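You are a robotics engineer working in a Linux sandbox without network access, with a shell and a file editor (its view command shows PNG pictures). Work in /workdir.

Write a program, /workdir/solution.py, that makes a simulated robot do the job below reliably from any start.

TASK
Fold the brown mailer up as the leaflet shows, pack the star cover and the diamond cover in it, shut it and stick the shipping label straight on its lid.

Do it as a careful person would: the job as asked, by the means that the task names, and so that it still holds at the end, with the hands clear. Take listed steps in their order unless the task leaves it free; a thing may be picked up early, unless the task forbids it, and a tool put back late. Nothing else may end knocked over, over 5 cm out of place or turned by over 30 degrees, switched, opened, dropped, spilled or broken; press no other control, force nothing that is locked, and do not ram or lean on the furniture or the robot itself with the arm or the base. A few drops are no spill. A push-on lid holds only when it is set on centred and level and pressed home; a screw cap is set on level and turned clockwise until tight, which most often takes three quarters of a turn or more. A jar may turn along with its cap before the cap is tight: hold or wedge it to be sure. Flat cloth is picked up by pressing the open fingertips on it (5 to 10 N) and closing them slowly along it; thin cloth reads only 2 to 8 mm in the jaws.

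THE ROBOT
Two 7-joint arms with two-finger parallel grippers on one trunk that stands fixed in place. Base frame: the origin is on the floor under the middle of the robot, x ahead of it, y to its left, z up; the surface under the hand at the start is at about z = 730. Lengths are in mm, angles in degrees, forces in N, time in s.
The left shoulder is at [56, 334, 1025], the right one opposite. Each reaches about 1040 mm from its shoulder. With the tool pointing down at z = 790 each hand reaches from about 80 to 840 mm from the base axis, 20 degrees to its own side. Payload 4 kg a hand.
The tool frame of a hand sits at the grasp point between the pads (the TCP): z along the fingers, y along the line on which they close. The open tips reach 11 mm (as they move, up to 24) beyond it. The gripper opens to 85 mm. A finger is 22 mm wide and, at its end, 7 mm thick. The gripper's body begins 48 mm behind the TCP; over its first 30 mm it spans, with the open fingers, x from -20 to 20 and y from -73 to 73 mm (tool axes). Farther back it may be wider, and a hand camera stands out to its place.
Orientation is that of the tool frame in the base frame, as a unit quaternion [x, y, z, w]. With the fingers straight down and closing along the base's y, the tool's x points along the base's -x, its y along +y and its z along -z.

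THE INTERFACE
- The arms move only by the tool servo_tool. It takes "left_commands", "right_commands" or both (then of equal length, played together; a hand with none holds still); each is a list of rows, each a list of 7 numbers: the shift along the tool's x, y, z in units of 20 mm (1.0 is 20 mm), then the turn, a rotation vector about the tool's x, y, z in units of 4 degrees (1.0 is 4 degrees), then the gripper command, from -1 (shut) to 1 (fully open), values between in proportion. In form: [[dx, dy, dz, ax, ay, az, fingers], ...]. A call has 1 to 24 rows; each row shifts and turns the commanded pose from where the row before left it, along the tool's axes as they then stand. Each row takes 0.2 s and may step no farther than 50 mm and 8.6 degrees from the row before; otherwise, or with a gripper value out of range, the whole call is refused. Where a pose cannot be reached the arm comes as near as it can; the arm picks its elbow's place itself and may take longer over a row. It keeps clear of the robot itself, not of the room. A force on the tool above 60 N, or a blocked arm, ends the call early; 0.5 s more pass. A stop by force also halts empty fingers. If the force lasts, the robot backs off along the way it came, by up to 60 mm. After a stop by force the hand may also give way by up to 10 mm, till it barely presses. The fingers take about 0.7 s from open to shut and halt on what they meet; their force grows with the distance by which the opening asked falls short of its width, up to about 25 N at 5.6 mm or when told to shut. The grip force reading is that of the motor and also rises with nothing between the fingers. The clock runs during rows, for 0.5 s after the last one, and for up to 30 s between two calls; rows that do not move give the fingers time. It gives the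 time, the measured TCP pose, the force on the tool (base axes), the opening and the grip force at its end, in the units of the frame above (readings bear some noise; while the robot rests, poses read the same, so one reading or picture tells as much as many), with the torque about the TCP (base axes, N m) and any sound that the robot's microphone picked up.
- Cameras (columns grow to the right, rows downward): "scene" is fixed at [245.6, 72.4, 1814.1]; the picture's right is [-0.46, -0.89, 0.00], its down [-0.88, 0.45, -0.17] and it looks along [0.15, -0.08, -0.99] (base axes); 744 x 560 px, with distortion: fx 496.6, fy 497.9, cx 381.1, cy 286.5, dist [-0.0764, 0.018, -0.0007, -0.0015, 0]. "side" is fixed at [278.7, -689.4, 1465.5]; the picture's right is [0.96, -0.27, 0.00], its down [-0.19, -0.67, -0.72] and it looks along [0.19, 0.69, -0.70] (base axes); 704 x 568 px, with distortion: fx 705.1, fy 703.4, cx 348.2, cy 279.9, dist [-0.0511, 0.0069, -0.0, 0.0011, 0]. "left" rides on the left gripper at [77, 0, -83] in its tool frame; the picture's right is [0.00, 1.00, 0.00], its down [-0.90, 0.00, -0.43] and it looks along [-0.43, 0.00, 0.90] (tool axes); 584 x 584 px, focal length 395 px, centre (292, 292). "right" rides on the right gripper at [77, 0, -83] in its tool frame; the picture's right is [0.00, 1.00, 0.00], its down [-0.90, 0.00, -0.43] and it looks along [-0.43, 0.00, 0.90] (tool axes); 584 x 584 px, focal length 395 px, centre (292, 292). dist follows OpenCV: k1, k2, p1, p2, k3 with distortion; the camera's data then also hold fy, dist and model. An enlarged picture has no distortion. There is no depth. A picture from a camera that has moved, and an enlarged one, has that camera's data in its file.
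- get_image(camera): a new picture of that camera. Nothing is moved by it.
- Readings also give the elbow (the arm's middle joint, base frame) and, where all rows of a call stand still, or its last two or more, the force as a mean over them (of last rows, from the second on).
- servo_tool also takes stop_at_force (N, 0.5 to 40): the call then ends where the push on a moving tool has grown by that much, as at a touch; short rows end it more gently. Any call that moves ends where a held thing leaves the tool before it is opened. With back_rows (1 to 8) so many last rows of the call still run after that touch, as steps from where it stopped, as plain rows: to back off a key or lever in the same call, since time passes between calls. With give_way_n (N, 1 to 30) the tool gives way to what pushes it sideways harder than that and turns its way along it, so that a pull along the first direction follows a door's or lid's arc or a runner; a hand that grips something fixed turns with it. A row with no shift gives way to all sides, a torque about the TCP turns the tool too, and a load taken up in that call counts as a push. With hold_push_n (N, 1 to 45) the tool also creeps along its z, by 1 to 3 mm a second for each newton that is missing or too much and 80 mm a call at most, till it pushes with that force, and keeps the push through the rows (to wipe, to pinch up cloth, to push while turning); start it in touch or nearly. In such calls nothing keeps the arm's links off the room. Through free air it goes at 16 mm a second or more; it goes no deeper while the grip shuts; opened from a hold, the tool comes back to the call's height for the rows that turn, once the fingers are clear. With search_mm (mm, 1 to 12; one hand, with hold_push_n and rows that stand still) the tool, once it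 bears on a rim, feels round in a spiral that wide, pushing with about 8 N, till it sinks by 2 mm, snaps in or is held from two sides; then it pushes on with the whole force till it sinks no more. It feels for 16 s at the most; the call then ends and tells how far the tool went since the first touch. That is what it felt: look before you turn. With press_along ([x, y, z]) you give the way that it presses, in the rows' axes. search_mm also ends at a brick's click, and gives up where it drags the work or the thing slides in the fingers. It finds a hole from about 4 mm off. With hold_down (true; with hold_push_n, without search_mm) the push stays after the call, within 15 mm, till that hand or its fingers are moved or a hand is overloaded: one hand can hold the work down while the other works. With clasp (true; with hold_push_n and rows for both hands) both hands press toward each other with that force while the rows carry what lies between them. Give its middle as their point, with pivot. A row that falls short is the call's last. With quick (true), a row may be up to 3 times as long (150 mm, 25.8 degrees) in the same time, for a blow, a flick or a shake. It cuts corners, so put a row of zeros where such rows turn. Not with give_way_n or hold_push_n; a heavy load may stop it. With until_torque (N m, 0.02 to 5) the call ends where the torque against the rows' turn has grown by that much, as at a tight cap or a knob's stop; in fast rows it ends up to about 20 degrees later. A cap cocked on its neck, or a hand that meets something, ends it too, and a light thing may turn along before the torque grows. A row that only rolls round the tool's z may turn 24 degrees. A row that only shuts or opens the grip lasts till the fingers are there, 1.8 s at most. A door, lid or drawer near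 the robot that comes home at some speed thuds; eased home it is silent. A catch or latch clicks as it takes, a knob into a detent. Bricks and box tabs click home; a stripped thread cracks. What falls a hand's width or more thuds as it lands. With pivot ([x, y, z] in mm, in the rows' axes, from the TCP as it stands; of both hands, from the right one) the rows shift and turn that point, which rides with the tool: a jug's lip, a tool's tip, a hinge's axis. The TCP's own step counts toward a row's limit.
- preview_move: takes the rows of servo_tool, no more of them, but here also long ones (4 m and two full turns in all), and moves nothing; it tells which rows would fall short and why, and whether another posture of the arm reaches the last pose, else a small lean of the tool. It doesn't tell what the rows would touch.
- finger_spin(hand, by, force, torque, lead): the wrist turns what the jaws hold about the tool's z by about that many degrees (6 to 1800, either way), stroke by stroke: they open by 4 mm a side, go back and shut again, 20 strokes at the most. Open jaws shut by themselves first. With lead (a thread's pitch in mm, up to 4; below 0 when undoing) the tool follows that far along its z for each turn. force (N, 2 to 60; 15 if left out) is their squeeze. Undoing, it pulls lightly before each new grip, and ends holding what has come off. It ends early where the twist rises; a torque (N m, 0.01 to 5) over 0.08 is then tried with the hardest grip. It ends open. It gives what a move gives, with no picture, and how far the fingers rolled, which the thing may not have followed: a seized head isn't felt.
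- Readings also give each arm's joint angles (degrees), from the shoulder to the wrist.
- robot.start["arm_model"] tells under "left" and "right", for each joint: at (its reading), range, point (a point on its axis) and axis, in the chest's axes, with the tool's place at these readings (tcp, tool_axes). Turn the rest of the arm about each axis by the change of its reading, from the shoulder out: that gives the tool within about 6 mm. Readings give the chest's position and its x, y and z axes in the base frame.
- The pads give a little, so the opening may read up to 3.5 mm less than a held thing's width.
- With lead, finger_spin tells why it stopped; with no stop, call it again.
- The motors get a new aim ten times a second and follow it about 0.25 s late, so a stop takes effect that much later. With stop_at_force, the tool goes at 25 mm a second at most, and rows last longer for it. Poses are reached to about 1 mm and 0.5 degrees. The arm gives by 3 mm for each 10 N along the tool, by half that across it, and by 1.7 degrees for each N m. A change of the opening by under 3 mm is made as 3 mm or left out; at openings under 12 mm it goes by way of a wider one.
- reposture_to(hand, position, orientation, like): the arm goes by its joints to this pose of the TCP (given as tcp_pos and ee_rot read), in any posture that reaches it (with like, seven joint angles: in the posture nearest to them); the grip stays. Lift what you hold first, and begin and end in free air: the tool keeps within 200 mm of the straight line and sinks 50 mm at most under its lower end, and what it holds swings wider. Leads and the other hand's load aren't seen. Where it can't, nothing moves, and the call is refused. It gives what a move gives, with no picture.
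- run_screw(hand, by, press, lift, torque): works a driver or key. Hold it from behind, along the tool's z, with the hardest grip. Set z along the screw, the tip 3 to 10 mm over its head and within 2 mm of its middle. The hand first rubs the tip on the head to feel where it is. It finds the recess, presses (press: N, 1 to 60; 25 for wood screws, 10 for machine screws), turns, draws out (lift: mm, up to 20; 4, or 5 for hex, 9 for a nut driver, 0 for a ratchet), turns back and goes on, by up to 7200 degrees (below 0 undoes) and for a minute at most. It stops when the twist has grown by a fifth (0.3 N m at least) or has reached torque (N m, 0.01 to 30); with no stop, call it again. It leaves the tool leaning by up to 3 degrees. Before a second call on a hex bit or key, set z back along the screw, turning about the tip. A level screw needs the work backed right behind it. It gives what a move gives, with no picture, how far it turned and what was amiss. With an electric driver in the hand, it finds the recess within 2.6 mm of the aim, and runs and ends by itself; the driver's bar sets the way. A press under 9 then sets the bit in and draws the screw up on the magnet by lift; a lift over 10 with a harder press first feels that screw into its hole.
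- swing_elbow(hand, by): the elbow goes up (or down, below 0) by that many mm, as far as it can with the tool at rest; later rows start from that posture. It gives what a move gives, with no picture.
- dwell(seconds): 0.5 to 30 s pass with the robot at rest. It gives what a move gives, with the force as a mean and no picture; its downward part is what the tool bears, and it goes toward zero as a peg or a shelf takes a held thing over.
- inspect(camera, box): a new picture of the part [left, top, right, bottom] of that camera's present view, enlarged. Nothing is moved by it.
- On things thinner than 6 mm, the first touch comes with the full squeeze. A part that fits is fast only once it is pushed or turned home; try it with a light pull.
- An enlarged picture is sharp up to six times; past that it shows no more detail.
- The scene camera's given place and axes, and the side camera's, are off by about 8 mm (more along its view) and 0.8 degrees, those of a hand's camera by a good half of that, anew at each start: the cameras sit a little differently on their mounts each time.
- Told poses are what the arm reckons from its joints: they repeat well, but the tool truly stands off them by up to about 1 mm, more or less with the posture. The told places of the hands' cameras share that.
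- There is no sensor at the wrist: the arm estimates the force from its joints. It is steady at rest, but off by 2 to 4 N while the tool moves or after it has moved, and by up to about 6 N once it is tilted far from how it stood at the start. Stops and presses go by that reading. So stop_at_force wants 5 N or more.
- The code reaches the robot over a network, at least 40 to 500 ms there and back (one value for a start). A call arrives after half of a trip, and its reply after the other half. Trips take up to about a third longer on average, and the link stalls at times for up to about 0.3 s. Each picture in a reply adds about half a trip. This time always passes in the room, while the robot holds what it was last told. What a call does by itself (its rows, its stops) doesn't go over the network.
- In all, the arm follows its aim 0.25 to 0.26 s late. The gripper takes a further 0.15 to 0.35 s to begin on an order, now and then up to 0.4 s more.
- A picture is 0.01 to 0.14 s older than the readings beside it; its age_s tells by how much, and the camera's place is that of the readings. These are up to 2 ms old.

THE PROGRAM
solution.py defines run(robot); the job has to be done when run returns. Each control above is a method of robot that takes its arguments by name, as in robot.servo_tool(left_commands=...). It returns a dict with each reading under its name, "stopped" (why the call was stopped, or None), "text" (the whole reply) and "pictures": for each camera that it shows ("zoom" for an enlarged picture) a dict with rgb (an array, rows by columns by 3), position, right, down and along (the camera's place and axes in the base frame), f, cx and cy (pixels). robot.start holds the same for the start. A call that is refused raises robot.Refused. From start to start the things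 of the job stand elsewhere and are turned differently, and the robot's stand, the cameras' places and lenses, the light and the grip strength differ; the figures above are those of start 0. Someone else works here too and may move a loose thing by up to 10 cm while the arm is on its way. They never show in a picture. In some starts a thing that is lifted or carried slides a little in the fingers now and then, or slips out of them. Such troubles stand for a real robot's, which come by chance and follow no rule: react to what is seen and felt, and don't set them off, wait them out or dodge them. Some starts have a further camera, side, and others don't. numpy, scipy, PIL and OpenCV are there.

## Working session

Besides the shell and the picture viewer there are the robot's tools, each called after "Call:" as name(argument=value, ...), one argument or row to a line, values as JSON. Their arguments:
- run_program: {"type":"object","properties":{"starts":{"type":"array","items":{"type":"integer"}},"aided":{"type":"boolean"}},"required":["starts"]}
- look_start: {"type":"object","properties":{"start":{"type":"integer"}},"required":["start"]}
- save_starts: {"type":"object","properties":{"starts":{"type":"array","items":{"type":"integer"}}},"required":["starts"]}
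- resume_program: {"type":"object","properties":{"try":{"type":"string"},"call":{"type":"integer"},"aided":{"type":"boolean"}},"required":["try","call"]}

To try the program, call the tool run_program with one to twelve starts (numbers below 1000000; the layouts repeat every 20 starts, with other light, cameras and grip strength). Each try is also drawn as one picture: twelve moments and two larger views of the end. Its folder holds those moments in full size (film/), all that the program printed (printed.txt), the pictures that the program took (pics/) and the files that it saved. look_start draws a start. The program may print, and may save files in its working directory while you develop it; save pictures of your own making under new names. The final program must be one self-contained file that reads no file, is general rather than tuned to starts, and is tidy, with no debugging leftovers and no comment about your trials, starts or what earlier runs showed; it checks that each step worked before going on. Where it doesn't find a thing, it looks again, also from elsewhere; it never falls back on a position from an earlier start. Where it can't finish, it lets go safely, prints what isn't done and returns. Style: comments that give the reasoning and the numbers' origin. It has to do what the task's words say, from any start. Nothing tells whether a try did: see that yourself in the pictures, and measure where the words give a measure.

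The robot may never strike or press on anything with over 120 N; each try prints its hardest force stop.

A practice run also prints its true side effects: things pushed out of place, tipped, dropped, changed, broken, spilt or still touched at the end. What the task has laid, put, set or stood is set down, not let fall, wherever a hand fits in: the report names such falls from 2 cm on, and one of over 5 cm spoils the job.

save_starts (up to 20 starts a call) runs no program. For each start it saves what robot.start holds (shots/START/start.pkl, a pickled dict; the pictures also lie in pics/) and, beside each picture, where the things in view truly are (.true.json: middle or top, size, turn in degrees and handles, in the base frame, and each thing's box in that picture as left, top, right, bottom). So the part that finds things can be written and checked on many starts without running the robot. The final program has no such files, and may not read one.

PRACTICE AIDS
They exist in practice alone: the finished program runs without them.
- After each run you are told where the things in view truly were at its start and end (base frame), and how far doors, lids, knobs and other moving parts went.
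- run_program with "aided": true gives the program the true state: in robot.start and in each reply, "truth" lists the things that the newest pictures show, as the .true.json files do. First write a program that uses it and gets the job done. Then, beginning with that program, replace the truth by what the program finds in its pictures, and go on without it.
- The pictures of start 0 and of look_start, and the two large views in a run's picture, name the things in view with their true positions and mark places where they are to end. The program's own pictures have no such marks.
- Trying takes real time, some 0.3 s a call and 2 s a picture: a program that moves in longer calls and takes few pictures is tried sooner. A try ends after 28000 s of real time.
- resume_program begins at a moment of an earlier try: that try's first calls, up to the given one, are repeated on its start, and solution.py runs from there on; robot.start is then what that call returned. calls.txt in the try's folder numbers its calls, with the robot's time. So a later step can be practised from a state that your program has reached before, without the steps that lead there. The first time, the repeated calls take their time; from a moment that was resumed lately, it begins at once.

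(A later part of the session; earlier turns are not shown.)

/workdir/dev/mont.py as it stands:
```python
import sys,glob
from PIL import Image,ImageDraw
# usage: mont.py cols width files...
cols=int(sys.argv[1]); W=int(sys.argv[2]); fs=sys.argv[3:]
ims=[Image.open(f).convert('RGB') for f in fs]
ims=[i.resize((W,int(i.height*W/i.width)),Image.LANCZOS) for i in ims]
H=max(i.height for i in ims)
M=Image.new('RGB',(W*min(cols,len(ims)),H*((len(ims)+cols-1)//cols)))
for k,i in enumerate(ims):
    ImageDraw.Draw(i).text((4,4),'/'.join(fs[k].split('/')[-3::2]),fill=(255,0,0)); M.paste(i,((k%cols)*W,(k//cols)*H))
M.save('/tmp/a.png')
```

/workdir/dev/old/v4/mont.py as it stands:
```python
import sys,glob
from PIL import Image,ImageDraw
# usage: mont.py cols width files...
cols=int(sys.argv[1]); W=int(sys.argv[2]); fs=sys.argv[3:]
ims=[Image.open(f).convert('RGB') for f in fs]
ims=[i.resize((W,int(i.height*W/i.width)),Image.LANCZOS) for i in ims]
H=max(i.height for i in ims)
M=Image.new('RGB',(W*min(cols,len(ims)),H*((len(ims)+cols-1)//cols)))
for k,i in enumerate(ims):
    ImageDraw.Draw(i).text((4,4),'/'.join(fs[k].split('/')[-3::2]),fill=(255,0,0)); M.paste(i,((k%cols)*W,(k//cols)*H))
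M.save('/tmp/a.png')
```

Call:
run_program(
  starts=[100,142,204,265,306,348,409,452,517,561],
)

```text
start 100: the program ran to its end; ended at 632 s after 325 calls; force stops 0; side effects: none; picture: runs/060_start100/film.png
truly, at the start (base frame, mm): brown mailer middle [464.0, -7.0, 740.0], turned -44.0 degrees; star cover middle [434.0, 310.0, 748.0], turned -90.0 degrees; brown mailer inside top [467.0, -5.0, 742.0], turned -44.0 degrees; diamond cover middle [435.0, 400.0, 748.0], turned -90.0 degrees; shipping label middle [424.0, -315.0, 814.0], turned -90.0 degrees; brown mailer left lid wing middle [504.0, 200.0, 740.0], turned to 0.0 degrees (shut 90.0, open 0.0); brown mailer right front ear middle [493.0, -158.0, 740.0], turned to -0.0 degrees (shut 90.0, open 0.0); brown mailer left back ear middle [435.0, 143.0, 740.0], turned to 0.0 degrees (shut 90.0, open 0.0); brown mailer right outer wall middle [561.0, -102.0, 740.0], turned to -0.0 degrees (shut 90.0, open 0.0); brown mailer right wall top middle [586.0, -126.0, 740.0], turned to 0.0 degrees (shut 90.0, open 0.0); brown mailer right inner wall middle [610.0, -150.0, 740.0], turned to 0.0 degrees (shut 90.0, open 0.0); label feeder middle [461.0, -315.0, 776.0], turned -90.0 degrees; brown mailer lid middle [587.0, 119.0, 740.0], turned to -0.0 degrees (shut 90.0, open 0.0); brown mailer front wall middle [402.0, -71.0, 740.0], turned to 0.0 degrees (shut 90.0, open 0.0); brown mailer tuck flap middle [645.0, 179.0, 740.0], turned to -0.0 degrees (shut 90.0, open 0.0); brown mailer right back ear middle [615.0, -32.0, 740.0], turned to 0.0 degrees (shut 90.0, open 0.0)
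truly, at the end (base frame, mm): brown mailer middle [486.0, 35.0, 740.0], turned -90.0 degrees; star cover middle [485.0, 35.0, 751.0], turned 0.0 degrees; brown mailer inside top [490.0, 35.0, 742.0], turned -90.0 degrees; diamond cover middle [486.0, 35.0, 770.0], turned 0.0 degrees; shipping label middle [486.0, 24.0, 803.0], turned -90.0 degrees; label feeder middle [461.0, -316.0, 776.0], turned -90.0 degrees; brown mailer left wall top middle [485.0, 135.0, 803.0], turned to 94.0 degrees (shut 90.0, open 0.0); brown mailer right wall top middle [486.0, -65.0, 803.0], turned to 92.8 degrees (shut 90.0, open 0.0); brown mailer left outer wall middle [485.0, 138.0, 772.0], turned to 89.6 degrees (shut 90.0, open 0.0); brown mailer right outer wall middle [486.0, -69.0, 772.0], turned to 89.6 degrees (shut 90.0, open 0.0); brown mailer left inner wall middle [485.0, 131.0, 772.0], turned to 85.3 degrees (shut 90.0, open 0.0); brown mailer left back ear middle [517.0, 135.0, 770.0], turned to 89.5 degrees (shut 90.0, open 0.0); brown mailer left front ear middle [453.0, 135.0, 771.0], turned to 89.5 degrees (shut 90.0, open 0.0); brown mailer left lid wing middle [487.0, 125.0, 778.0], turned to 95.6 degrees (shut 90.0, open 0.0); brown mailer right inner wall middle [486.0, -61.0, 772.0], turned to 86.6 degrees (shut 90.0, open 0.0); brown mailer right front ear middle [454.0, -65.0, 771.0], turned to 89.5 degrees (shut 90.0, open 0.0)
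truly, parts that move: brown mailer left lid wing turns from 90 (shut) to 0 (open) degrees: 0 at the start, -17 to 163.8 on the way, 95.6 at the end; brown mailer right front ear turns from 90 (shut) to 0 (open) degrees: -0 at the start, -10.7 to 158.7 on the way, 89.5 at the end; brown mailer left back ear turns from 90 (shut) to 0 (open) degrees: 0 at the start, -27.9 to 158.3 on the way, 89.5 at the end; brown mailer right outer wall turns from 90 (shut) to 0 (open) degrees: -0 at the start, -0 to 90.5 on the way, 89.6 at the end; brown mailer right wall top turns from 90 (shut) to 0 (open) degrees: 0 at the start, 0 to 94.3 on the way, 92.8 at the end; brown mailer right inner wall turns from 90 (shut) to 0 (open) degrees: 0 at the start, 0 to 109.2 on the way, 86.6 at the end; brown mailer lid turns from 90 (shut) to 0 (open) degrees: -0 at the start, -47.2 to 91.5 on the way, 91.5 at the end; brown mailer front wall turns from 90 (shut) to 0 (open) degrees: 0 at the start, 0 to 142.5 on the way, 89.4 at the end
The mailer is folded, packed, shut and labelled.

start 142: the program ran to its end; ended at 680 s after 320 calls; force stops 0; side effects: none; picture: runs/060_start142/film.png
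truly, at the start (base frame, mm): brown mailer middle [349.0, 9.0, 740.0], turned -90.0 degrees; star cover middle [379.0, 299.0, 748.0], turned -90.0 degrees; brown mailer inside top [353.0, 9.0, 742.0], turned -90.0 degrees; diamond cover middle [379.0, 389.0, 748.0], turned -90.0 degrees; shipping label middle [373.0, -326.0, 814.0], turned -90.0 degrees; brown mailer right back ear middle [437.0, -116.0, 740.0], turned to 0.0 degrees (shut 90.0, open 0.0); brown mailer right outer wall middle [349.0, -126.0, 740.0], turned to -0.0 degrees (shut 90.0, open 0.0); brown mailer right wall top middle [349.0, -160.0, 740.0], turned to 0.0 degrees (shut 90.0, open 0.0); brown mailer left inner wall middle [349.0, 214.0, 740.0], turned to 0.0 degrees (shut 90.0, open 0.0); brown mailer right lid wing middle [526.0, -106.0, 740.0], turned to 0.0 degrees (shut 90.0, open 0.0); brown mailer right inner wall middle [349.0, -195.0, 740.0], turned to 0.0 degrees (shut 90.0, open 0.0); label feeder middle [410.0, -326.0, 776.0], turned -90.0 degrees; brown mailer left back ear middle [437.0, 135.0, 740.0], turned to 0.0 degrees (shut 90.0, open 0.0); brown mailer left wall top middle [349.0, 179.0, 740.0], turned to 0.0 degrees (shut 90.0, open 0.0); brown mailer left lid wing middle [526.0, 125.0, 740.0], turned to 0.0 degrees (shut 90.0, open 0.0); brown mailer back wall middle [438.0, 10.0, 740.0], turned to -0.0 degrees (shut 90.0, open 0.0)
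truly, at the end (base frame, mm): brown mailer middle [483.0, 24.0, 740.0], turned -90.0 degrees; star cover middle [482.0, 22.0, 751.0], turned -1.0 degrees; brown mailer inside top [487.0, 24.0, 742.0], turned -90.0 degrees; diamond cover middle [484.0, 20.0, 770.0], turned -1.0 degrees; shipping label middle [484.0, 14.0, 803.0], turned -91.0 degrees; label feeder middle [411.0, -326.0, 776.0], turned -90.0 degrees; brown mailer left wall top middle [484.0, 124.0, 803.0], turned to 94.1 degrees (shut 90.0, open 0.0); brown mailer right wall top middle [482.0, -76.0, 803.0], turned to 92.7 degrees (shut 90.0, open 0.0); brown mailer left outer wall middle [484.0, 128.0, 772.0], turned to 89.6 degrees (shut 90.0, open 0.0); brown mailer right outer wall middle [482.0, -79.0, 772.0], turned to 89.6 degrees (shut 90.0, open 0.0); brown mailer left inner wall middle [484.0, 121.0, 772.0], turned to 85.2 degrees (shut 90.0, open 0.0); brown mailer left front ear middle [452.0, 125.0, 771.0], turned to 89.5 degrees (shut 90.0, open 0.0); brown mailer right inner wall middle [482.0, -72.0, 772.0], turned to 86.6 degrees (shut 90.0, open 0.0); brown mailer left back ear middle [515.0, 124.0, 770.0], turned to 89.5 degrees (shut 90.0, open 0.0); brown mailer left lid wing middle [485.0, 114.0, 778.0], turned to 94.8 degrees (shut 90.0, open 0.0); brown mailer right front ear middle [450.0, -76.0, 771.0], turned to 89.5 degrees (shut 90.0, open 0.0)
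truly, parts that move: brown mailer right back ear turns from 90 (shut) to 0 (open) degrees: 0 at the start, -37.3 to 158.4 on the way, 89.5 at the end; brown mailer right outer wall turns from 90 (shut) to 0 (open) degrees: -0 at the start, -0 to 90.3 on the way, 89.6 at the end; brown mailer right wall top turns from 90 (shut) to 0 (open) degrees: 0 at the start, 0 to 94.1 on the way, 92.7 at the end; brown mailer left inner wall turns from 90 (shut) to 0 (open) degrees: 0 at the start, 0 to 109.4 on the way, 85.2 at the end; brown mailer right lid wing turns from 90 (shut) to 0 (open) degrees: 0 at the start, -0.4 to 163.3 on the way, 95.7 at the end; brown mailer right inner wall turns from 90 (shut) to 0 (open) degrees: 0 at the start, 0 to 110.6 on the way, 86.6 at the end; brown mailer left back ear turns from 90 (shut) to 0 (open) degrees: 0 at the start, -37.3 to 161.5 on the way, 89.5 at the end; brown mailer left wall top turns from 90 (shut) to 0 (open) degrees: 0 at the start, 0 to 98.7 on the way, 94.1 at the end
The mailer is folded, packed, shut and labelled.

start 204: the program ran to its end; ended at 751 s after 316 calls; force stops 0; side effects: none; picture: runs/060_start204/film.png
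truly, at the start (base frame, mm): brown mailer middle [499.0, -167.0, 740.0], turned -91.0 degrees; star cover middle [533.0, 123.0, 748.0], turned -91.0 degrees; brown mailer inside top [503.0, -167.0, 742.0], turned -91.0 degrees; diamond cover middle [534.0, 213.0, 748.0], turned -91.0 degrees; shipping label middle [519.0, -502.0, 814.0], turned -91.0 degrees; label feeder middle [556.0, -502.0, 776.0], turned -91.0 degrees; brown mailer right inner wall middle [497.0, -371.0, 740.0], turned to 0.0 degrees (shut 90.0, open 0.0); brown mailer right wall top middle [497.0, -336.0, 740.0], turned to 0.0 degrees (shut 90.0, open 0.0); brown mailer right outer wall middle [498.0, -301.0, 740.0], turned to -0.0 degrees (shut 90.0, open 0.0); brown mailer right back ear middle [585.0, -293.0, 740.0], turned to 0.0 degrees (shut 90.0, open 0.0); brown mailer right front ear middle [410.0, -291.0, 740.0], turned to -0.0 degrees (shut 90.0, open 0.0); brown mailer left inner wall middle [502.0, 38.0, 740.0], turned to 0.0 degrees (shut 90.0, open 0.0); brown mailer left wall top middle [501.0, 3.0, 740.0], turned to 0.0 degrees (shut 90.0, open 0.0); brown mailer right lid wing middle [675.0, -284.0, 740.0], turned to 0.0 degrees (shut 90.0, open 0.0); brown mailer left outer wall middle [501.0, -32.0, 740.0], turned to -0.0 degrees (shut 90.0, open 0.0); brown mailer left back ear middle [589.0, -42.0, 740.0], turned to 0.0 degrees (shut 90.0, open 0.0)
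truly, at the end (base frame, mm): brown mailer middle [488.0, -151.0, 740.0], turned -91.0 degrees; star cover middle [487.0, -153.0, 751.0], turned -1.0 degrees; brown mailer inside top [492.0, -151.0, 742.0], turned -91.0 degrees; diamond cover middle [490.0, -150.0, 770.0], turned -2.0 degrees; shipping label middle [487.0, -161.0, 803.0], turned -90.0 degrees; label feeder middle [557.0, -502.0, 776.0], turned -91.0 degrees; brown mailer left wall top middle [490.0, -51.0, 803.0], turned to 94.0 degrees (shut 90.0, open 0.0); brown mailer right wall top middle [487.0, -251.0, 803.0], turned to 92.8 degrees (shut 90.0, open 0.0); brown mailer left outer wall middle [490.0, -48.0, 772.0], turned to 89.6 degrees (shut 90.0, open 0.0); brown mailer right outer wall middle [487.0, -255.0, 772.0], turned to 89.6 degrees (shut 90.0, open 0.0); brown mailer left inner wall middle [490.0, -55.0, 772.0], turned to 85.3 degrees (shut 90.0, open 0.0); brown mailer left front ear middle [458.0, -50.0, 771.0], turned to 89.5 degrees (shut 90.0, open 0.0); brown mailer left back ear middle [521.0, -51.0, 770.0], turned to 89.5 degrees (shut 90.0, open 0.0); brown mailer right inner wall middle [487.0, -247.0, 772.0], turned to 86.6 degrees (shut 90.0, open 0.0); brown mailer left lid wing middle [491.0, -61.0, 778.0], turned to 94.8 degrees (shut 90.0, open 0.0); brown mailer right front ear middle [455.0, -251.0, 771.0], turned to 89.5 degrees (shut 90.0, open 0.0)
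truly, parts that move: brown mailer right inner wall turns from 90 (shut) to 0 (open) degrees: 0 at the start, 0 to 109 on the way, 86.6 at the end; brown mailer right wall top turns from 90 (shut) to 0 (open) degrees: 0 at the start, 0 to 94.3 on the way, 92.8 at the end; brown mailer right outer wall turns from 90 (shut) to 0 (open) degrees: -0 at the start, -0 to 90.4 on the way, 89.6 at the end; brown mailer right back ear turns from 90 (shut) to 0 (open) degrees: 0 at the start, -8.5 to 157.6 on the way, 89.5 at the end; brown mailer right front ear turns from 90 (shut) to 0 (open) degrees: -0 at the start, -9.4 to 159.9 on the way, 89.5 at the end; brown mailer left inner wall turns from 90 (shut) to 0 (open) degrees: 0 at the start, 0 to 106.8 on the way, 85.3 at the end; brown mailer left wall top turns from 90 (shut) to 0 (open) degrees: 0 at the start, 0 to 98.5 on the way, 94 at the end; brown mailer right lid wing turns from 90 (shut) to 0 (open) degrees: 0 at the start, -0.2 to 163.3 on the way, 95.8 at the end
The mailer is folded, packed, shut and labelled.

start 265: the program ran to its end; ended at 717 s after 338 calls; force stops 0; side effects: none; picture: runs/060_start265/film.png
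truly, at the start (base frame, mm): brown mailer middle [545.0, -111.0, 740.0], turned 145.0 degrees; star cover middle [482.0, 147.0, 748.0], turned -90.0 degrees; brown mailer inside top [543.0, -114.0, 742.0], turned 145.0 degrees; diamond cover middle [483.0, 237.0, 748.0], turned -90.0 degrees; shipping label middle [471.0, -478.0, 814.0], turned -90.0 degrees; brown mailer lid middle [444.0, -256.0, 740.0], turned to -0.0 degrees (shut 90.0, open 0.0); brown mailer left lid wing middle [539.0, -322.0, 740.0], turned to 0.0 degrees (shut 90.0, open 0.0); brown mailer back wall middle [494.0, -184.0, 740.0], turned to -0.0 degrees (shut 90.0, open 0.0); brown mailer tuck flap middle [397.0, -325.0, 740.0], turned to -0.0 degrees (shut 90.0, open 0.0); brown mailer left back ear middle [598.0, -255.0, 740.0], turned to 0.0 degrees (shut 90.0, open 0.0); brown mailer right lid wing middle [349.0, -191.0, 740.0], turned to 0.0 degrees (shut 90.0, open 0.0); white work board middle [535.0, -143.0, 734.0], turned -90.0 degrees; label feeder middle [508.0, -478.0, 776.0], turned -90.0 degrees; brown mailer right back ear middle [392.0, -112.0, 740.0], turned to 0.0 degrees (shut 90.0, open 0.0); brown mailer right front ear middle [492.0, 32.0, 740.0], turned to -0.0 degrees (shut 90.0, open 0.0); brown mailer left outer wall middle [656.0, -188.0, 740.0], turned to -0.0 degrees (shut 90.0, open 0.0)
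truly, at the end (base frame, mm): brown mailer middle [485.0, -129.0, 740.0], turned -90.0 degrees; star cover middle [483.0, -127.0, 751.0], turned -1.0 degrees; brown mailer inside top [489.0, -129.0, 742.0], turned -90.0 degrees; diamond cover middle [486.0, -128.0, 770.0], turned -1.0 degrees; shipping label middle [483.0, -137.0, 803.0], turned -90.0 degrees; label feeder middle [509.0, -478.0, 776.0], turned -90.0 degrees; brown mailer left wall top middle [486.0, -28.0, 803.0], turned to 90.4 degrees (shut 90.0, open 0.0); brown mailer right wall top middle [484.0, -229.0, 803.0], turned to 91.4 degrees (shut 90.0, open 0.0); brown mailer left outer wall middle [486.0, -25.0, 772.0], turned to 89.6 degrees (shut 90.0, open 0.0); brown mailer right outer wall middle [484.0, -232.0, 772.0], turned to 89.6 degrees (shut 90.0, open 0.0); brown mailer left inner wall middle [486.0, -32.0, 772.0], turned to 89.0 degrees (shut 90.0, open 0.0); brown mailer left front ear middle [453.0, -28.0, 771.0], turned to 89.5 degrees (shut 90.0, open 0.0); brown mailer left back ear middle [517.0, -29.0, 770.0], turned to 89.5 degrees (shut 90.0, open 0.0); brown mailer right inner wall middle [484.0, -225.0, 772.0], turned to 87.9 degrees (shut 90.0, open 0.0); brown mailer right front ear middle [452.0, -229.0, 771.0], turned to 89.5 degrees (shut 90.0, open 0.0); brown mailer left lid wing middle [487.0, -39.0, 778.0], turned to 95.3 degrees (shut 90.0, open 0.0)
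truly, parts that move: brown mailer lid turns from 90 (shut) to 0 (open) degrees: -0 at the start, -43.3 to 91.5 on the way, 91.5 at the end; brown mailer left lid wing turns from 90 (shut) to 0 (open) degrees: 0 at the start, -12.4 to 164.2 on the way, 95.3 at the end; brown mailer back wall turns from 90 (shut) to 0 (open) degrees: -0 at the start, -0 to 144 on the way, 90.9 at the end; brown mailer tuck flap turns from 90 (shut) to 0 (open) degrees: -0 at the start, -0 to 121.9 on the way, 88.1 at the end; brown mailer left back ear turns from 90 (shut) to 0 (open) degrees: 0 at the start, -20.8 to 157.2 on the way, 89.5 at the end; brown mailer right lid wing turns from 90 (shut) to 0 (open) degrees: 0 at the start, -0.3 to 161.5 on the way, 94.5 at the end; brown mailer right back ear turns from 90 (shut) to 0 (open) degrees: 0 at the start, -8.3 to 159 on the way, 89.5 at the end; brown mailer right front ear turns from 90 (shut) to 0 (open) degrees: -0 at the start, -9.1 to 160.1 on the way, 89.5 at the end
The mailer is folded, packed, shut and labelled.

start 306: the program ran to its end; ended at 579 s after 308 calls; force stops 0; side effects: none; picture: runs/060_start306/film.png
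truly, at the start (base frame, mm): brown mailer middle [451.0, -106.0, 740.0], turned -90.0 degrees; star cover middle [481.0, 184.0, 748.0], turned -90.0 degrees; brown mailer inside top [455.0, -106.0, 742.0], turned -90.0 degrees; diamond cover middle [481.0, 274.0, 748.0], turned -90.0 degrees; shipping label middle [476.0, -441.0, 814.0], turned -90.0 degrees; brown mailer right outer wall middle [452.0, -241.0, 740.0], turned to -0.0 degrees (shut 90.0, open 0.0); brown mailer right wall top middle [452.0, -276.0, 740.0], turned to 0.0 degrees (shut 90.0, open 0.0); brown mailer right back ear middle [539.0, -232.0, 740.0], turned to 0.0 degrees (shut 90.0, open 0.0); brown mailer right inner wall middle [452.0, -311.0, 740.0], turned to 0.0 degrees (shut 90.0, open 0.0); brown mailer right front ear middle [364.0, -232.0, 740.0], turned to -0.0 degrees (shut 90.0, open 0.0); brown mailer right lid wing middle [629.0, -221.0, 740.0], turned to 0.0 degrees (shut 90.0, open 0.0); label feeder middle [513.0, -441.0, 776.0], turned -90.0 degrees; brown mailer back wall middle [541.0, -106.0, 740.0], turned to -0.0 degrees (shut 90.0, open 0.0); white work board middle [536.0, -106.0, 734.0], turned -90.0 degrees; brown mailer front wall middle [363.0, -107.0, 740.0], turned to 0.0 degrees (shut 90.0, open 0.0); brown mailer left inner wall middle [451.0, 98.0, 740.0], turned to 0.0 degrees (shut 90.0, open 0.0)
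truly, at the end (base frame, mm): brown mailer middle [484.0, -91.0, 740.0], turned -90.0 degrees; star cover middle [484.0, -91.0, 751.0], turned 0.0 degrees; brown mailer inside top [488.0, -91.0, 742.0], turned -90.0 degrees; diamond cover middle [485.0, -90.0, 770.0], turned 1.0 degrees; shipping label middle [482.0, -102.0, 803.0], turned -89.0 degrees; label feeder middle [514.0, -442.0, 776.0], turned -90.0 degrees; brown mailer left wall top middle [484.0, 10.0, 803.0], turned to 94.0 degrees (shut 90.0, open 0.0); brown mailer right wall top middle [485.0, -191.0, 803.0], turned to 92.9 degrees (shut 90.0, open 0.0); brown mailer left outer wall middle [484.0, 13.0, 772.0], turned to 89.6 degrees (shut 90.0, open 0.0); brown mailer right outer wall middle [485.0, -194.0, 772.0], turned to 89.6 degrees (shut 90.0, open 0.0); brown mailer left inner wall middle [484.0, 6.0, 772.0], turned to 85.3 degrees (shut 90.0, open 0.0); brown mailer left front ear middle [452.0, 9.0, 771.0], turned to 89.5 degrees (shut 90.0, open 0.0); brown mailer left back ear middle [515.0, 10.0, 770.0], turned to 89.5 degrees (shut 90.0, open 0.0); brown mailer left lid wing middle [485.0, 0.0, 778.0], turned to 94.4 degrees (shut 90.0, open 0.0); brown mailer right inner wall middle [484.0, -187.0, 772.0], turned to 86.4 degrees (shut 90.0, open 0.0); brown mailer right front ear middle [452.0, -191.0, 771.0], turned to 89.5 degrees (shut 90.0, open 0.0)
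truly, parts that move: brown mailer right outer wall turns from 90 (shut) to 0 (open) degrees: -0 at the start, -0 to 90.3 on the way, 89.6 at the end; brown mailer right wall top turns from 90 (shut) to 0 (open) degrees: 0 at the start, 0 to 94.5 on the way, 92.9 at the end; brown mailer right back ear turns from 90 (shut) to 0 (open) degrees: 0 at the start, -23.5 to 156.6 on the way, 89.5 at the end; brown mailer right inner wall turns from 90 (shut) to 0 (open) degrees: 0 at the start, 0 to 109.3 on the way, 86.4 at the end; brown mailer right front ear turns from 90 (shut) to 0 (open) degrees: -0 at the start, -9.3 to 161.2 on the way, 89.5 at the end; brown mailer right lid wing turns from 90 (shut) to 0 (open) degrees: 0 at the start, 0 to 161.1 on the way, 93.8 at the end; brown mailer back wall turns from 90 (shut) to 0 (open) degrees: -0 at the start, -0 to 145 on the way, 90.9 at the end; brown mailer front wall turns from 90 (shut) to 0 (open) degrees: 0 at the start, 0 to 142.2 on the way, 89.4 at the end
The mailer is folded, packed, shut and labelled.

start 348: the program ran to its end; ended at 685 s after 320 calls; force stops 0; side effects: none; picture: runs/060_start348/film.png
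truly, at the start (base frame, mm): brown mailer middle [444.0, -65.0, 740.0], turned -90.0 degrees; star cover middle [476.0, 225.0, 748.0], turned -90.0 degrees; brown mailer inside top [448.0, -65.0, 742.0], turned -90.0 degrees; diamond cover middle [477.0, 315.0, 748.0], turned -90.0 degrees; shipping label middle [467.0, -400.0, 814.0], turned -90.0 degrees; brown mailer right inner wall middle [443.0, -269.0, 740.0], turned to 0.0 degrees (shut 90.0, open 0.0); brown mailer right wall top middle [443.0, -235.0, 740.0], turned to 0.0 degrees (shut 90.0, open 0.0); label feeder middle [503.0, -400.0, 776.0], turned -90.0 degrees; brown mailer right outer wall middle [444.0, -200.0, 740.0], turned to -0.0 degrees (shut 90.0, open 0.0); brown mailer right back ear middle [531.0, -191.0, 740.0], turned to 0.0 degrees (shut 90.0, open 0.0); brown mailer right front ear middle [356.0, -190.0, 740.0], turned to -0.0 degrees (shut 90.0, open 0.0); brown mailer right lid wing middle [621.0, -181.0, 740.0], turned to 0.0 degrees (shut 90.0, open 0.0); brown mailer back wall middle [534.0, -65.0, 740.0], turned to -0.0 degrees (shut 90.0, open 0.0); brown mailer left inner wall middle [446.0, 139.0, 740.0], turned to 0.0 degrees (shut 90.0, open 0.0); brown mailer left wall top middle [445.0, 105.0, 740.0], turned to 0.0 degrees (shut 90.0, open 0.0); white work board middle [529.0, -65.0, 734.0], turned -90.0 degrees
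truly, at the end (base frame, mm): brown mailer middle [479.0, -51.0, 740.0], turned -89.0 degrees; star cover middle [477.0, -48.0, 751.0], turned 1.0 degrees; brown mailer inside top [483.0, -51.0, 742.0], turned -89.0 degrees; diamond cover middle [479.0, -52.0, 770.0], turned 0.0 degrees; shipping label middle [478.0, -59.0, 803.0], turned -90.0 degrees; label feeder middle [504.0, -400.0, 776.0], turned -90.0 degrees; brown mailer left wall top middle [478.0, 50.0, 803.0], turned to 94.1 degrees (shut 90.0, open 0.0); brown mailer right wall top middle [480.0, -151.0, 804.0], turned to 87.9 degrees (shut 90.0, open 0.0); brown mailer left outer wall middle [478.0, 53.0, 772.0], turned to 89.6 degrees (shut 90.0, open 0.0); brown mailer right outer wall middle [480.0, -154.0, 772.0], turned to 89.6 degrees (shut 90.0, open 0.0); brown mailer left inner wall middle [478.0, 46.0, 772.0], turned to 85.3 degrees (shut 90.0, open 0.0); brown mailer left back ear middle [509.0, 50.0, 770.0], turned to 89.5 degrees (shut 90.0, open 0.0); brown mailer left front ear middle [446.0, 49.0, 771.0], turned to 89.5 degrees (shut 90.0, open 0.0); brown mailer left lid wing middle [479.0, 38.0, 778.0], turned to 97.6 degrees (shut 90.0, open 0.0); brown mailer right inner wall middle [480.0, -147.0, 773.0], turned to 91.5 degrees (shut 90.0, open 0.0); brown mailer right front ear middle [448.0, -151.0, 771.0], turned to 89.5 degrees (shut 90.0, open 0.0)
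truly, parts that move: brown mailer right inner wall turns from 90 (shut) to 0 (open) degrees: 0 at the start, 0 to 109.9 on the way, 91.5 at the end; brown mailer right wall top turns from 90 (shut) to 0 (open) degrees: 0 at the start, 0 to 89.1 on the way, 87.9 at the end; brown mailer right outer wall turns from 90 (shut) to 0 (open) degrees: -0 at the start, -0 to 90.6 on the way, 89.6 at the end; brown mailer right back ear turns from 90 (shut) to 0 (open) degrees: 0 at the start, -26.6 to 157.5 on the way, 89.5 at the end; brown mailer right front ear turns from 90 (shut) to 0 (open) degrees: -0 at the start, -9.6 to 161.6 on the way, 89.5 at the end; brown mailer right lid wing turns from 90 (shut) to 0 (open) degrees: 0 at the start, -0.7 to 162.8 on the way, 95.6 at the end; brown mailer back wall turns from 90 (shut) to 0 (open) degrees: -0 at the start, -0 to 146 on the way, 90.9 at the end; brown mailer left inner wall turns from 90 (shut) to 0 (open) degrees: 0 at the start, 0 to 108.1 on the way, 85.3 at the end
The mailer is folded, packed, shut and labelled.

start 409: the program ran to its end; ended at 626 s after 339 calls; force stops 0; side effects: none; picture: runs/060_start409/film.png
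truly, at the start (base frame, mm): brown mailer middle [493.0, -130.0, 740.0], turned -90.0 degrees; star cover middle [523.0, 160.0, 748.0], turned -90.0 degrees; brown mailer inside top [497.0, -130.0, 742.0], turned -90.0 degrees; diamond cover middle [523.0, 250.0, 748.0], turned -90.0 degrees; shipping label middle [517.0, -465.0, 814.0], turned -90.0 degrees; brown mailer right wall top middle [493.0, -300.0, 740.0], turned to 0.0 degrees (shut 90.0, open 0.0); brown mailer right inner wall middle [493.0, -334.0, 740.0], turned to 0.0 degrees (shut 90.0, open 0.0); brown mailer right outer wall middle [493.0, -265.0, 740.0], turned to -0.0 degrees (shut 90.0, open 0.0); brown mailer right front ear middle [405.0, -255.0, 740.0], turned to -0.0 degrees (shut 90.0, open 0.0); label feeder middle [554.0, -465.0, 776.0], turned -90.0 degrees; brown mailer right back ear middle [581.0, -255.0, 740.0], turned to 0.0 degrees (shut 90.0, open 0.0); brown mailer left inner wall middle [493.0, 74.0, 740.0], turned to 0.0 degrees (shut 90.0, open 0.0); brown mailer front wall middle [404.0, -130.0, 740.0], turned to 0.0 degrees (shut 90.0, open 0.0); brown mailer left wall top middle [493.0, 40.0, 740.0], turned to 0.0 degrees (shut 90.0, open 0.0); brown mailer left outer wall middle [493.0, 5.0, 740.0], turned to -0.0 degrees (shut 90.0, open 0.0); brown mailer left front ear middle [405.0, -4.0, 740.0], turned to -0.0 degrees (shut 90.0, open 0.0)
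truly, at the end (base frame, mm): brown mailer middle [486.0, -114.0, 740.0], turned -90.0 degrees; star cover middle [482.0, -114.0, 751.0], turned 0.0 degrees; brown mailer inside top [490.0, -114.0, 742.0], turned -90.0 degrees; diamond cover middle [487.0, -115.0, 770.0], turned 1.0 degrees; shipping label middle [483.0, -125.0, 803.0], turned -89.0 degrees; label feeder middle [555.0, -465.0, 776.0], turned -90.0 degrees; brown mailer left wall top middle [485.0, -14.0, 803.0], turned to 94.0 degrees (shut 90.0, open 0.0); brown mailer right wall top middle [486.0, -214.0, 803.0], turned to 92.1 degrees (shut 90.0, open 0.0); brown mailer left outer wall middle [485.0, -10.0, 772.0], turned to 89.6 degrees (shut 90.0, open 0.0); brown mailer right outer wall middle [486.0, -217.0, 772.0], turned to 89.6 degrees (shut 90.0, open 0.0); brown mailer left inner wall middle [485.0, -17.0, 772.0], turned to 85.3 degrees (shut 90.0, open 0.0); brown mailer left back ear middle [516.0, -13.0, 770.0], turned to 89.5 degrees (shut 90.0, open 0.0); brown mailer right inner wall middle [486.0, -210.0, 772.0], turned to 87.3 degrees (shut 90.0, open 0.0); brown mailer left front ear middle [452.0, -14.0, 771.0], turned to 89.5 degrees (shut 90.0, open 0.0); brown mailer right front ear middle [454.0, -214.0, 771.0], turned to 89.5 degrees (shut 90.0, open 0.0); brown mailer left lid wing middle [486.0, -24.0, 778.0], turned to 95.6 degrees (shut 90.0, open 0.0)
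truly, parts that move: brown mailer right wall top turns from 90 (shut) to 0 (open) degrees: 0 at the start, 0 to 94.1 on the way, 92.1 at the end; brown mailer right inner wall turns from 90 (shut) to 0 (open) degrees: 0 at the start, 0 to 110.1 on the way, 87.3 at the end; brown mailer right outer wall turns from 90 (shut) to 0 (open) degrees: -0 at the start, -0 to 90.4 on the way, 89.6 at the end; brown mailer right front ear turns from 90 (shut) to 0 (open) degrees: -0 at the start, -9.5 to 160.7 on the way, 89.5 at the end; brown mailer right back ear turns from 90 (shut) to 0 (open) degrees: 0 at the start, -8.7 to 159.1 on the way, 89.5 at the end; brown mailer left inner wall turns from 90 (shut) to 0 (open) degrees: 0 at the start, 0 to 107.3 on the way, 85.3 at the end; brown mailer front wall turns from 90 (shut) to 0 (open) degrees: 0 at the start, 0 to 142.3 on the way, 89.4 at the end; brown mailer left wall top turns from 90 (shut) to 0 (open) degrees: 0 at the start, 0 to 98.5 on the way, 94 at the end
Trying to pack the first cover: the cover does not lie in the mailer
The mailer is folded, packed, shut and labelled.

start 452: the program ran to its end; ended at 611 s after 319 calls; force stops 0; side effects: none; picture: runs/060_start452/film.png
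truly, at the start (base frame, mm): brown mailer middle [395.0, 74.0, 740.0], turned -90.0 degrees; star cover middle [425.0, 364.0, 748.0], turned -90.0 degrees; brown mailer inside top [399.0, 74.0, 742.0], turned -90.0 degrees; diamond cover middle [425.0, 454.0, 748.0], turned -90.0 degrees; shipping label middle [418.0, -261.0, 814.0], turned -90.0 degrees; brown mailer left inner wall middle [395.0, 278.0, 740.0], turned to 0.0 degrees (shut 90.0, open 0.0); brown mailer left wall top middle [395.0, 244.0, 740.0], turned to 0.0 degrees (shut 90.0, open 0.0); brown mailer right outer wall middle [394.0, -61.0, 740.0], turned to -0.0 degrees (shut 90.0, open 0.0); brown mailer left back ear middle [482.0, 200.0, 740.0], turned to 0.0 degrees (shut 90.0, open 0.0); brown mailer right front ear middle [307.0, -51.0, 740.0], turned to -0.0 degrees (shut 90.0, open 0.0); brown mailer right wall top middle [394.0, -96.0, 740.0], turned to 0.0 degrees (shut 90.0, open 0.0); brown mailer left outer wall middle [395.0, 209.0, 740.0], turned to -0.0 degrees (shut 90.0, open 0.0); brown mailer front wall middle [306.0, 74.0, 740.0], turned to 0.0 degrees (shut 90.0, open 0.0); brown mailer right back ear middle [482.0, -51.0, 740.0], turned to 0.0 degrees (shut 90.0, open 0.0); brown mailer left lid wing middle [571.0, 190.0, 740.0], turned to 0.0 degrees (shut 90.0, open 0.0); brown mailer right inner wall middle [394.0, -130.0, 740.0], turned to 0.0 degrees (shut 90.0, open 0.0)
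truly, at the end (base frame, mm): brown mailer middle [482.0, 89.0, 740.0], turned -90.0 degrees; star cover middle [482.0, 84.0, 751.0], turned -1.0 degrees; brown mailer inside top [486.0, 89.0, 742.0], turned -90.0 degrees; diamond cover middle [483.0, 84.0, 770.0], turned 0.0 degrees; shipping label middle [481.0, 82.0, 803.0], turned -90.0 degrees; label feeder middle [456.0, -261.0, 776.0], turned -90.0 degrees; brown mailer right wall top middle [482.0, -12.0, 803.0], turned to 92.8 degrees (shut 90.0, open 0.0); brown mailer left wall top middle [482.0, 189.0, 803.0], turned to 94.2 degrees (shut 90.0, open 0.0); brown mailer right outer wall middle [482.0, -15.0, 772.0], turned to 89.6 degrees (shut 90.0, open 0.0); brown mailer left outer wall middle [482.0, 192.0, 772.0], turned to 89.6 degrees (shut 90.0, open 0.0); brown mailer right inner wall middle [482.0, -8.0, 772.0], turned to 86.5 degrees (shut 90.0, open 0.0); brown mailer right front ear middle [450.0, -12.0, 771.0], turned to 89.5 degrees (shut 90.0, open 0.0); brown mailer right back ear middle [514.0, -11.0, 770.0], turned to 89.5 degrees (shut 90.0, open 0.0); brown mailer left inner wall middle [482.0, 185.0, 772.0], turned to 85.1 degrees (shut 90.0, open 0.0); brown mailer right lid wing middle [483.0, -1.0, 778.0], turned to 95.5 degrees (shut 90.0, open 0.0); brown mailer left front ear middle [449.0, 189.0, 771.0], turned to 89.5 degrees (shut 90.0, open 0.0)
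truly, parts that move: brown mailer left inner wall turns from 90 (shut) to 0 (open) degrees: 0 at the start, 0 to 106.3 on the way, 85.1 at the end; brown mailer left wall top turns from 90 (shut) to 0 (open) degrees: 0 at the start, 0 to 99.3 on the way, 94.2 at the end; brown mailer right outer wall turns from 90 (shut) to 0 (open) degrees: -0 at the start, -0 to 90.3 on the way, 89.6 at the end; brown mailer left back ear turns from 90 (shut) to 0 (open) degrees: 0 at the start, -28.4 to 158.5 on the way, 89.5 at the end; brown mailer right front ear turns from 90 (shut) to 0 (open) degrees: -0 at the start, -9.2 to 160.6 on the way, 89.5 at the end; brown mailer right wall top turns from 90 (shut) to 0 (open) degrees: 0 at the start, 0 to 94.3 on the way, 92.8 at the end; brown mailer left outer wall turns from 90 (shut) to 0 (open) degrees: -0 at the start, -1.4 to 90.4 on the way, 89.6 at the end; brown mailer front wall turns from 90 (shut) to 0 (open) degrees: 0 at the start, 0 to 142.2 on the way, 89.4 at the end
The mailer is folded, packed, shut and labelled.

start 517: the program ran to its end; ended at 648 s after 320 calls; force stops 0; side effects: none; picture: runs/060_start517/film.png
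truly, at the start (base frame, mm): brown mailer middle [409.0, 63.0, 740.0], turned -113.0 degrees; star cover middle [421.0, 351.0, 748.0], turned -90.0 degrees; brown mailer inside top [412.0, 62.0, 742.0], turned -113.0 degrees; diamond cover middle [421.0, 441.0, 748.0], turned -90.0 degrees; shipping label middle [416.0, -274.0, 814.0], turned -90.0 degrees; brown mailer right back ear middle [441.0, -86.0, 740.0], turned to 0.0 degrees (shut 90.0, open 0.0); brown mailer right lid wing middle [527.0, -112.0, 740.0], turned to 0.0 degrees (shut 90.0, open 0.0); brown mailer right outer wall middle [356.0, -61.0, 740.0], turned to -0.0 degrees (shut 90.0, open 0.0); brown mailer right wall top middle [343.0, -93.0, 740.0], turned to 0.0 degrees (shut 90.0, open 0.0); brown mailer back wall middle [491.0, 29.0, 740.0], turned to -0.0 degrees (shut 90.0, open 0.0); brown mailer right inner wall middle [329.0, -125.0, 740.0], turned to 0.0 degrees (shut 90.0, open 0.0); label feeder middle [453.0, -274.0, 776.0], turned -90.0 degrees; brown mailer lid middle [571.0, -5.0, 740.0], turned to -0.0 degrees (shut 90.0, open 0.0); white work board middle [477.0, 61.0, 734.0], turned -90.0 degrees; brown mailer left inner wall middle [488.0, 251.0, 740.0], turned to 0.0 degrees (shut 90.0, open 0.0); brown mailer right front ear middle [279.0, -18.0, 740.0], turned to -0.0 degrees (shut 90.0, open 0.0)
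truly, at the end (base frame, mm): brown mailer middle [486.0, 74.0, 740.0], turned -90.0 degrees; star cover middle [486.0, 72.0, 751.0], turned 0.0 degrees; brown mailer inside top [490.0, 74.0, 742.0], turned -90.0 degrees; diamond cover middle [488.0, 71.0, 770.0], turned 0.0 degrees; shipping label middle [490.0, 67.0, 803.0], turned -90.0 degrees; label feeder middle [453.0, -274.0, 776.0], turned -90.0 degrees; brown mailer left wall top middle [486.0, 175.0, 803.0], turned to 93.9 degrees (shut 90.0, open 0.0); brown mailer right wall top middle [486.0, -26.0, 803.0], turned to 92.8 degrees (shut 90.0, open 0.0); brown mailer left outer wall middle [486.0, 178.0, 772.0], turned to 89.6 degrees (shut 90.0, open 0.0); brown mailer right outer wall middle [486.0, -29.0, 772.0], turned to 89.6 degrees (shut 90.0, open 0.0); brown mailer left inner wall middle [486.0, 171.0, 772.0], turned to 85.5 degrees (shut 90.0, open 0.0); brown mailer left front ear middle [454.0, 174.0, 771.0], turned to 89.5 degrees (shut 90.0, open 0.0); brown mailer right inner wall middle [486.0, -22.0, 772.0], turned to 86.5 degrees (shut 90.0, open 0.0); brown mailer left back ear middle [518.0, 174.0, 770.0], turned to 89.5 degrees (shut 90.0, open 0.0); brown mailer right front ear middle [454.0, -26.0, 771.0], turned to 89.5 degrees (shut 90.0, open 0.0); brown mailer left lid wing middle [487.0, 164.0, 778.0], turned to 95.5 degrees (shut 90.0, open 0.0)
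truly, parts that move: brown mailer right back ear turns from 90 (shut) to 0 (open) degrees: 0 at the start, -28.8 to 157.4 on the way, 89.5 at the end; brown mailer right lid wing turns from 90 (shut) to 0 (open) degrees: 0 at the start, -0.7 to 162.8 on the way, 94.9 at the end; brown mailer right outer wall turns from 90 (shut) to 0 (open) degrees: -0 at the start, -0 to 90.3 on the way, 89.6 at the end; brown mailer right wall top turns from 90 (shut) to 0 (open) degrees: 0 at the start, 0 to 94.4 on the way, 92.8 at the end; brown mailer back wall turns from 90 (shut) to 0 (open) degrees: -0 at the start, -0 to 147.3 on the way, 90.9 at the end; brown mailer right inner wall turns from 90 (shut) to 0 (open) degrees: 0 at the start, 0 to 109.4 on the way, 86.5 at the end; brown mailer lid turns from 90 (shut) to 0 (open) degrees: -0 at the start, -48.7 to 91.5 on the way, 91.5 at the end; brown mailer left inner wall turns from 90 (shut) to 0 (open) degrees: 0 at the start, 0 to 107 on the way, 85.5 at the end
The mailer is folded, packed, shut and labelled.

start 561: the program ran to its end; ended at 591 s after 308 calls; force stops 0; side effects: none; picture: runs/060_start561/film.png
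truly, at the start (base frame, mm): brown mailer middle [497.0, 68.0, 740.0], turned -90.0 degrees; star cover middle [526.0, 358.0, 748.0], turned -90.0 degrees; brown mailer inside top [501.0, 68.0, 742.0], turned -90.0 degrees; diamond cover middle [525.0, 448.0, 748.0], turned -90.0 degrees; shipping label middle [523.0, -267.0, 814.0], turned -90.0 degrees; brown mailer left inner wall middle [496.0, 272.0, 740.0], turned to 0.0 degrees (shut 90.0, open 0.0); brown mailer left wall top middle [496.0, 237.0, 740.0], turned to 0.0 degrees (shut 90.0, open 0.0); brown mailer right front ear middle [410.0, -58.0, 740.0], turned to -0.0 degrees (shut 90.0, open 0.0); brown mailer left outer wall middle [497.0, 203.0, 740.0], turned to -0.0 degrees (shut 90.0, open 0.0); brown mailer front wall middle [409.0, 67.0, 740.0], turned to 0.0 degrees (shut 90.0, open 0.0); brown mailer left back ear middle [584.0, 194.0, 740.0], turned to 0.0 degrees (shut 90.0, open 0.0); brown mailer right outer wall middle [498.0, -67.0, 740.0], turned to -0.0 degrees (shut 90.0, open 0.0); brown mailer right wall top middle [498.0, -102.0, 740.0], turned to 0.0 degrees (shut 90.0, open 0.0); brown mailer left front ear middle [409.0, 192.0, 740.0], turned to -0.0 degrees (shut 90.0, open 0.0); brown mailer right inner wall middle [499.0, -137.0, 740.0], turned to 0.0 degrees (shut 90.0, open 0.0); brown mailer left lid wing middle [674.0, 184.0, 740.0], turned to 0.0 degrees (shut 90.0, open 0.0)
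truly, at the end (base frame, mm): brown mailer middle [487.0, 81.0, 740.0], turned -89.0 degrees; star cover middle [484.0, 79.0, 751.0], turned 1.0 degrees; brown mailer inside top [491.0, 81.0, 742.0], turned -89.0 degrees; diamond cover middle [487.0, 80.0, 770.0], turned 2.0 degrees; shipping label middle [485.0, 72.0, 803.0], turned -89.0 degrees; label feeder middle [561.0, -267.0, 776.0], turned -90.0 degrees; brown mailer left wall top middle [484.0, 181.0, 803.0], turned to 94.2 degrees (shut 90.0, open 0.0); brown mailer right wall top middle [489.0, -20.0, 803.0], turned to 92.8 degrees (shut 90.0, open 0.0); brown mailer left outer wall middle [484.0, 184.0, 772.0], turned to 89.6 degrees (shut 90.0, open 0.0); brown mailer right outer wall middle [489.0, -23.0, 772.0], turned to 89.6 degrees (shut 90.0, open 0.0); brown mailer left inner wall middle [484.0, 177.0, 772.0], turned to 85.2 degrees (shut 90.0, open 0.0); brown mailer right front ear middle [456.0, -20.0, 771.0], turned to 89.5 degrees (shut 90.0, open 0.0); brown mailer right inner wall middle [489.0, -16.0, 772.0], turned to 86.5 degrees (shut 90.0, open 0.0); brown mailer left back ear middle [516.0, 181.0, 770.0], turned to 89.5 degrees (shut 90.0, open 0.0); brown mailer left front ear middle [452.0, 180.0, 771.0], turned to 89.5 degrees (shut 90.0, open 0.0); brown mailer left lid wing middle [486.0, 171.0, 778.0], turned to 94.6 degrees (shut 90.0, open 0.0)
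truly, parts that move: brown mailer left inner wall turns from 90 (shut) to 0 (open) degrees: 0 at the start, 0 to 107 on the way, 85.2 at the end; brown mailer left wall top turns from 90 (shut) to 0 (open) degrees: 0 at the start, 0 to 99.1 on the way, 94.2 at the end; brown mailer right front ear turns from 90 (shut) to 0 (open) degrees: -0 at the start, -10.4 to 162.3 on the way, 89.5 at the end; brown mailer left outer wall turns from 90 (shut) to 0 (open) degrees: -0 at the start, -1.5 to 90.4 on the way, 89.6 at the end; brown mailer front wall turns from 90 (shut) to 0 (open) degrees: 0 at the start, 0 to 142.6 on the way, 89.4 at the end; brown mailer left back ear turns from 90 (shut) to 0 (open) degrees: 0 at the start, -49.3 to 158.4 on the way, 89.5 at the end; brown mailer right outer wall turns from 90 (shut) to 0 (open) degrees: -0 at the start, -0 to 90.3 on the way, 89.6 at the end; brown mailer right wall top turns from 90 (shut) to 0 (open) degrees: 0 at the start, 0 to 94.4 on the way, 92.8 at the end
The mailer is folded, packed, shut and labelled.
```

```bash
cd /workdir; python3 dev/mont.py 4 380 $(for d in runs/060_*; do ls $d/pics/*zoom.png | tail -1; done); grep -n -i "left the tool" runs/060_start409/calls.txt | cut -c1-160; sed -n 1,2p runs/060_start409/calls.txt | cut -c1-160; ls runs/060_start409/pics/*left.png | xargs -n1 basename | awk -F_ '$1>225 && $1<300' | tr '\n' ' '
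```

```text
1 2.4 s reposture_to
2 3.6 s reposture_to
239_left.png 243_left.png 245_left.png 247_left.png 255_left.png 259_left.png 261_left.png 271_left.png 274_left.png 277_left.png 279_left.png 286_left.png 288_left.png 299_left.png 
```

View /tmp/a.png

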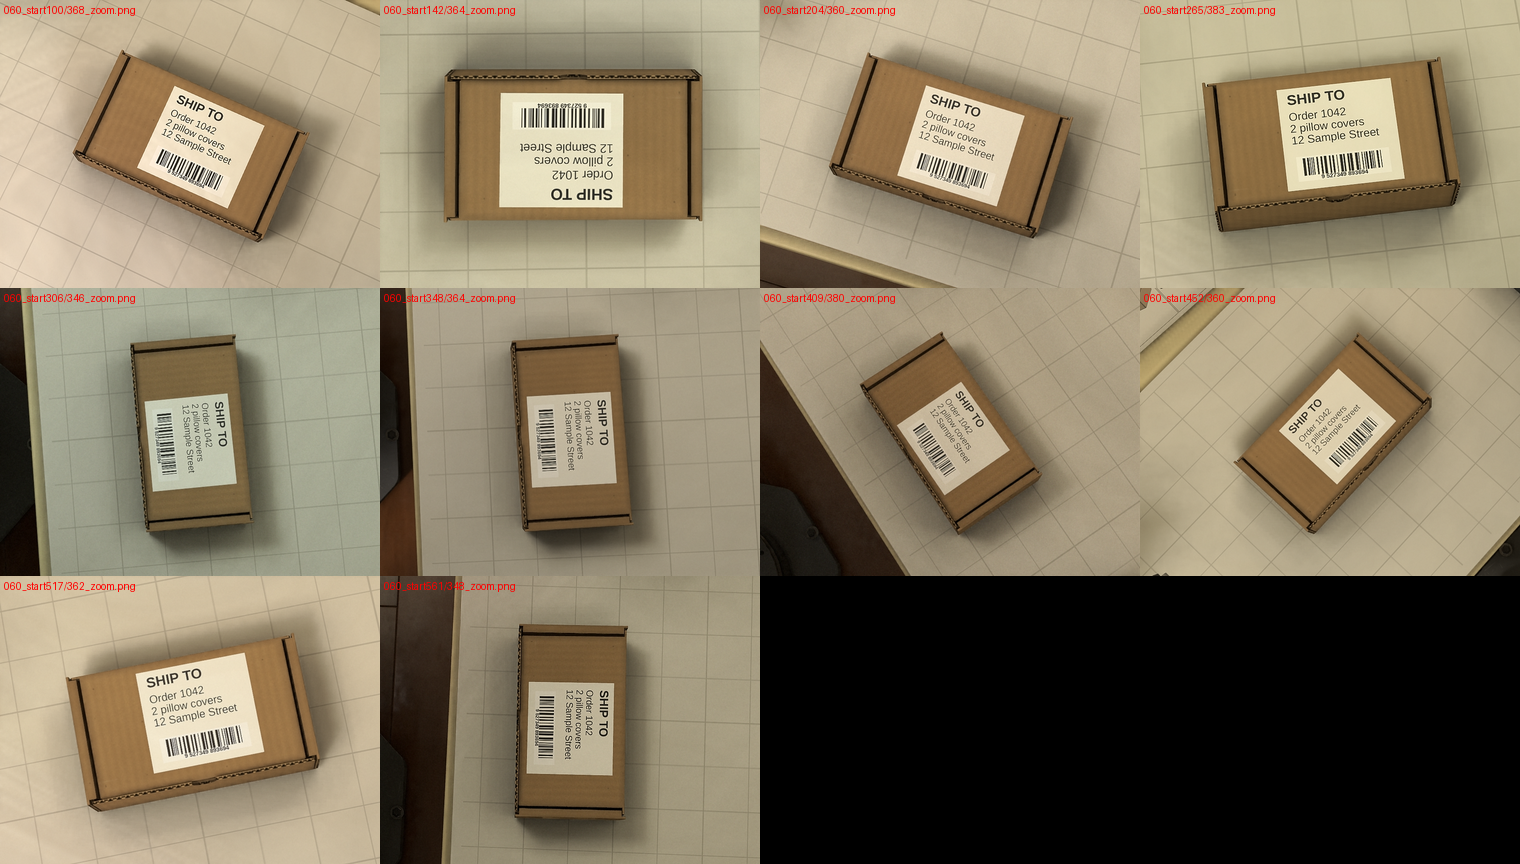

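```bash
cd /workdir && P=runs/060_start409/pics; python3 dev/mont.py 4 300 $P/{247,255,259,274}_left.png; cmp solution.py runs/060_start409/solution.py && echo "solution.py is the tested file"; grep -nE "open\(|pickle|truth|import " solution.py; grep -niE "#.*\b(trial|run [0-9]|start [0-9]|earlier|debug|todo)" solution.py; grep -n "print(" solution.py
```

```text
solution.py is the tested file
12:import re
13:from collections import namedtuple
14:from contextlib import contextmanager, suppress
15:from functools import partial
17:import cv2
18:import numpy as np
19:from scipy.spatial.transform import Rotation
1647:                print(f"Trying to {step.name}: {trouble}")
1650:            print("Not done:", ", ".join(left_over.name for left_over in STEPS[number:]))
1652:    print("The mailer is folded, packed, shut and labelled.")
```

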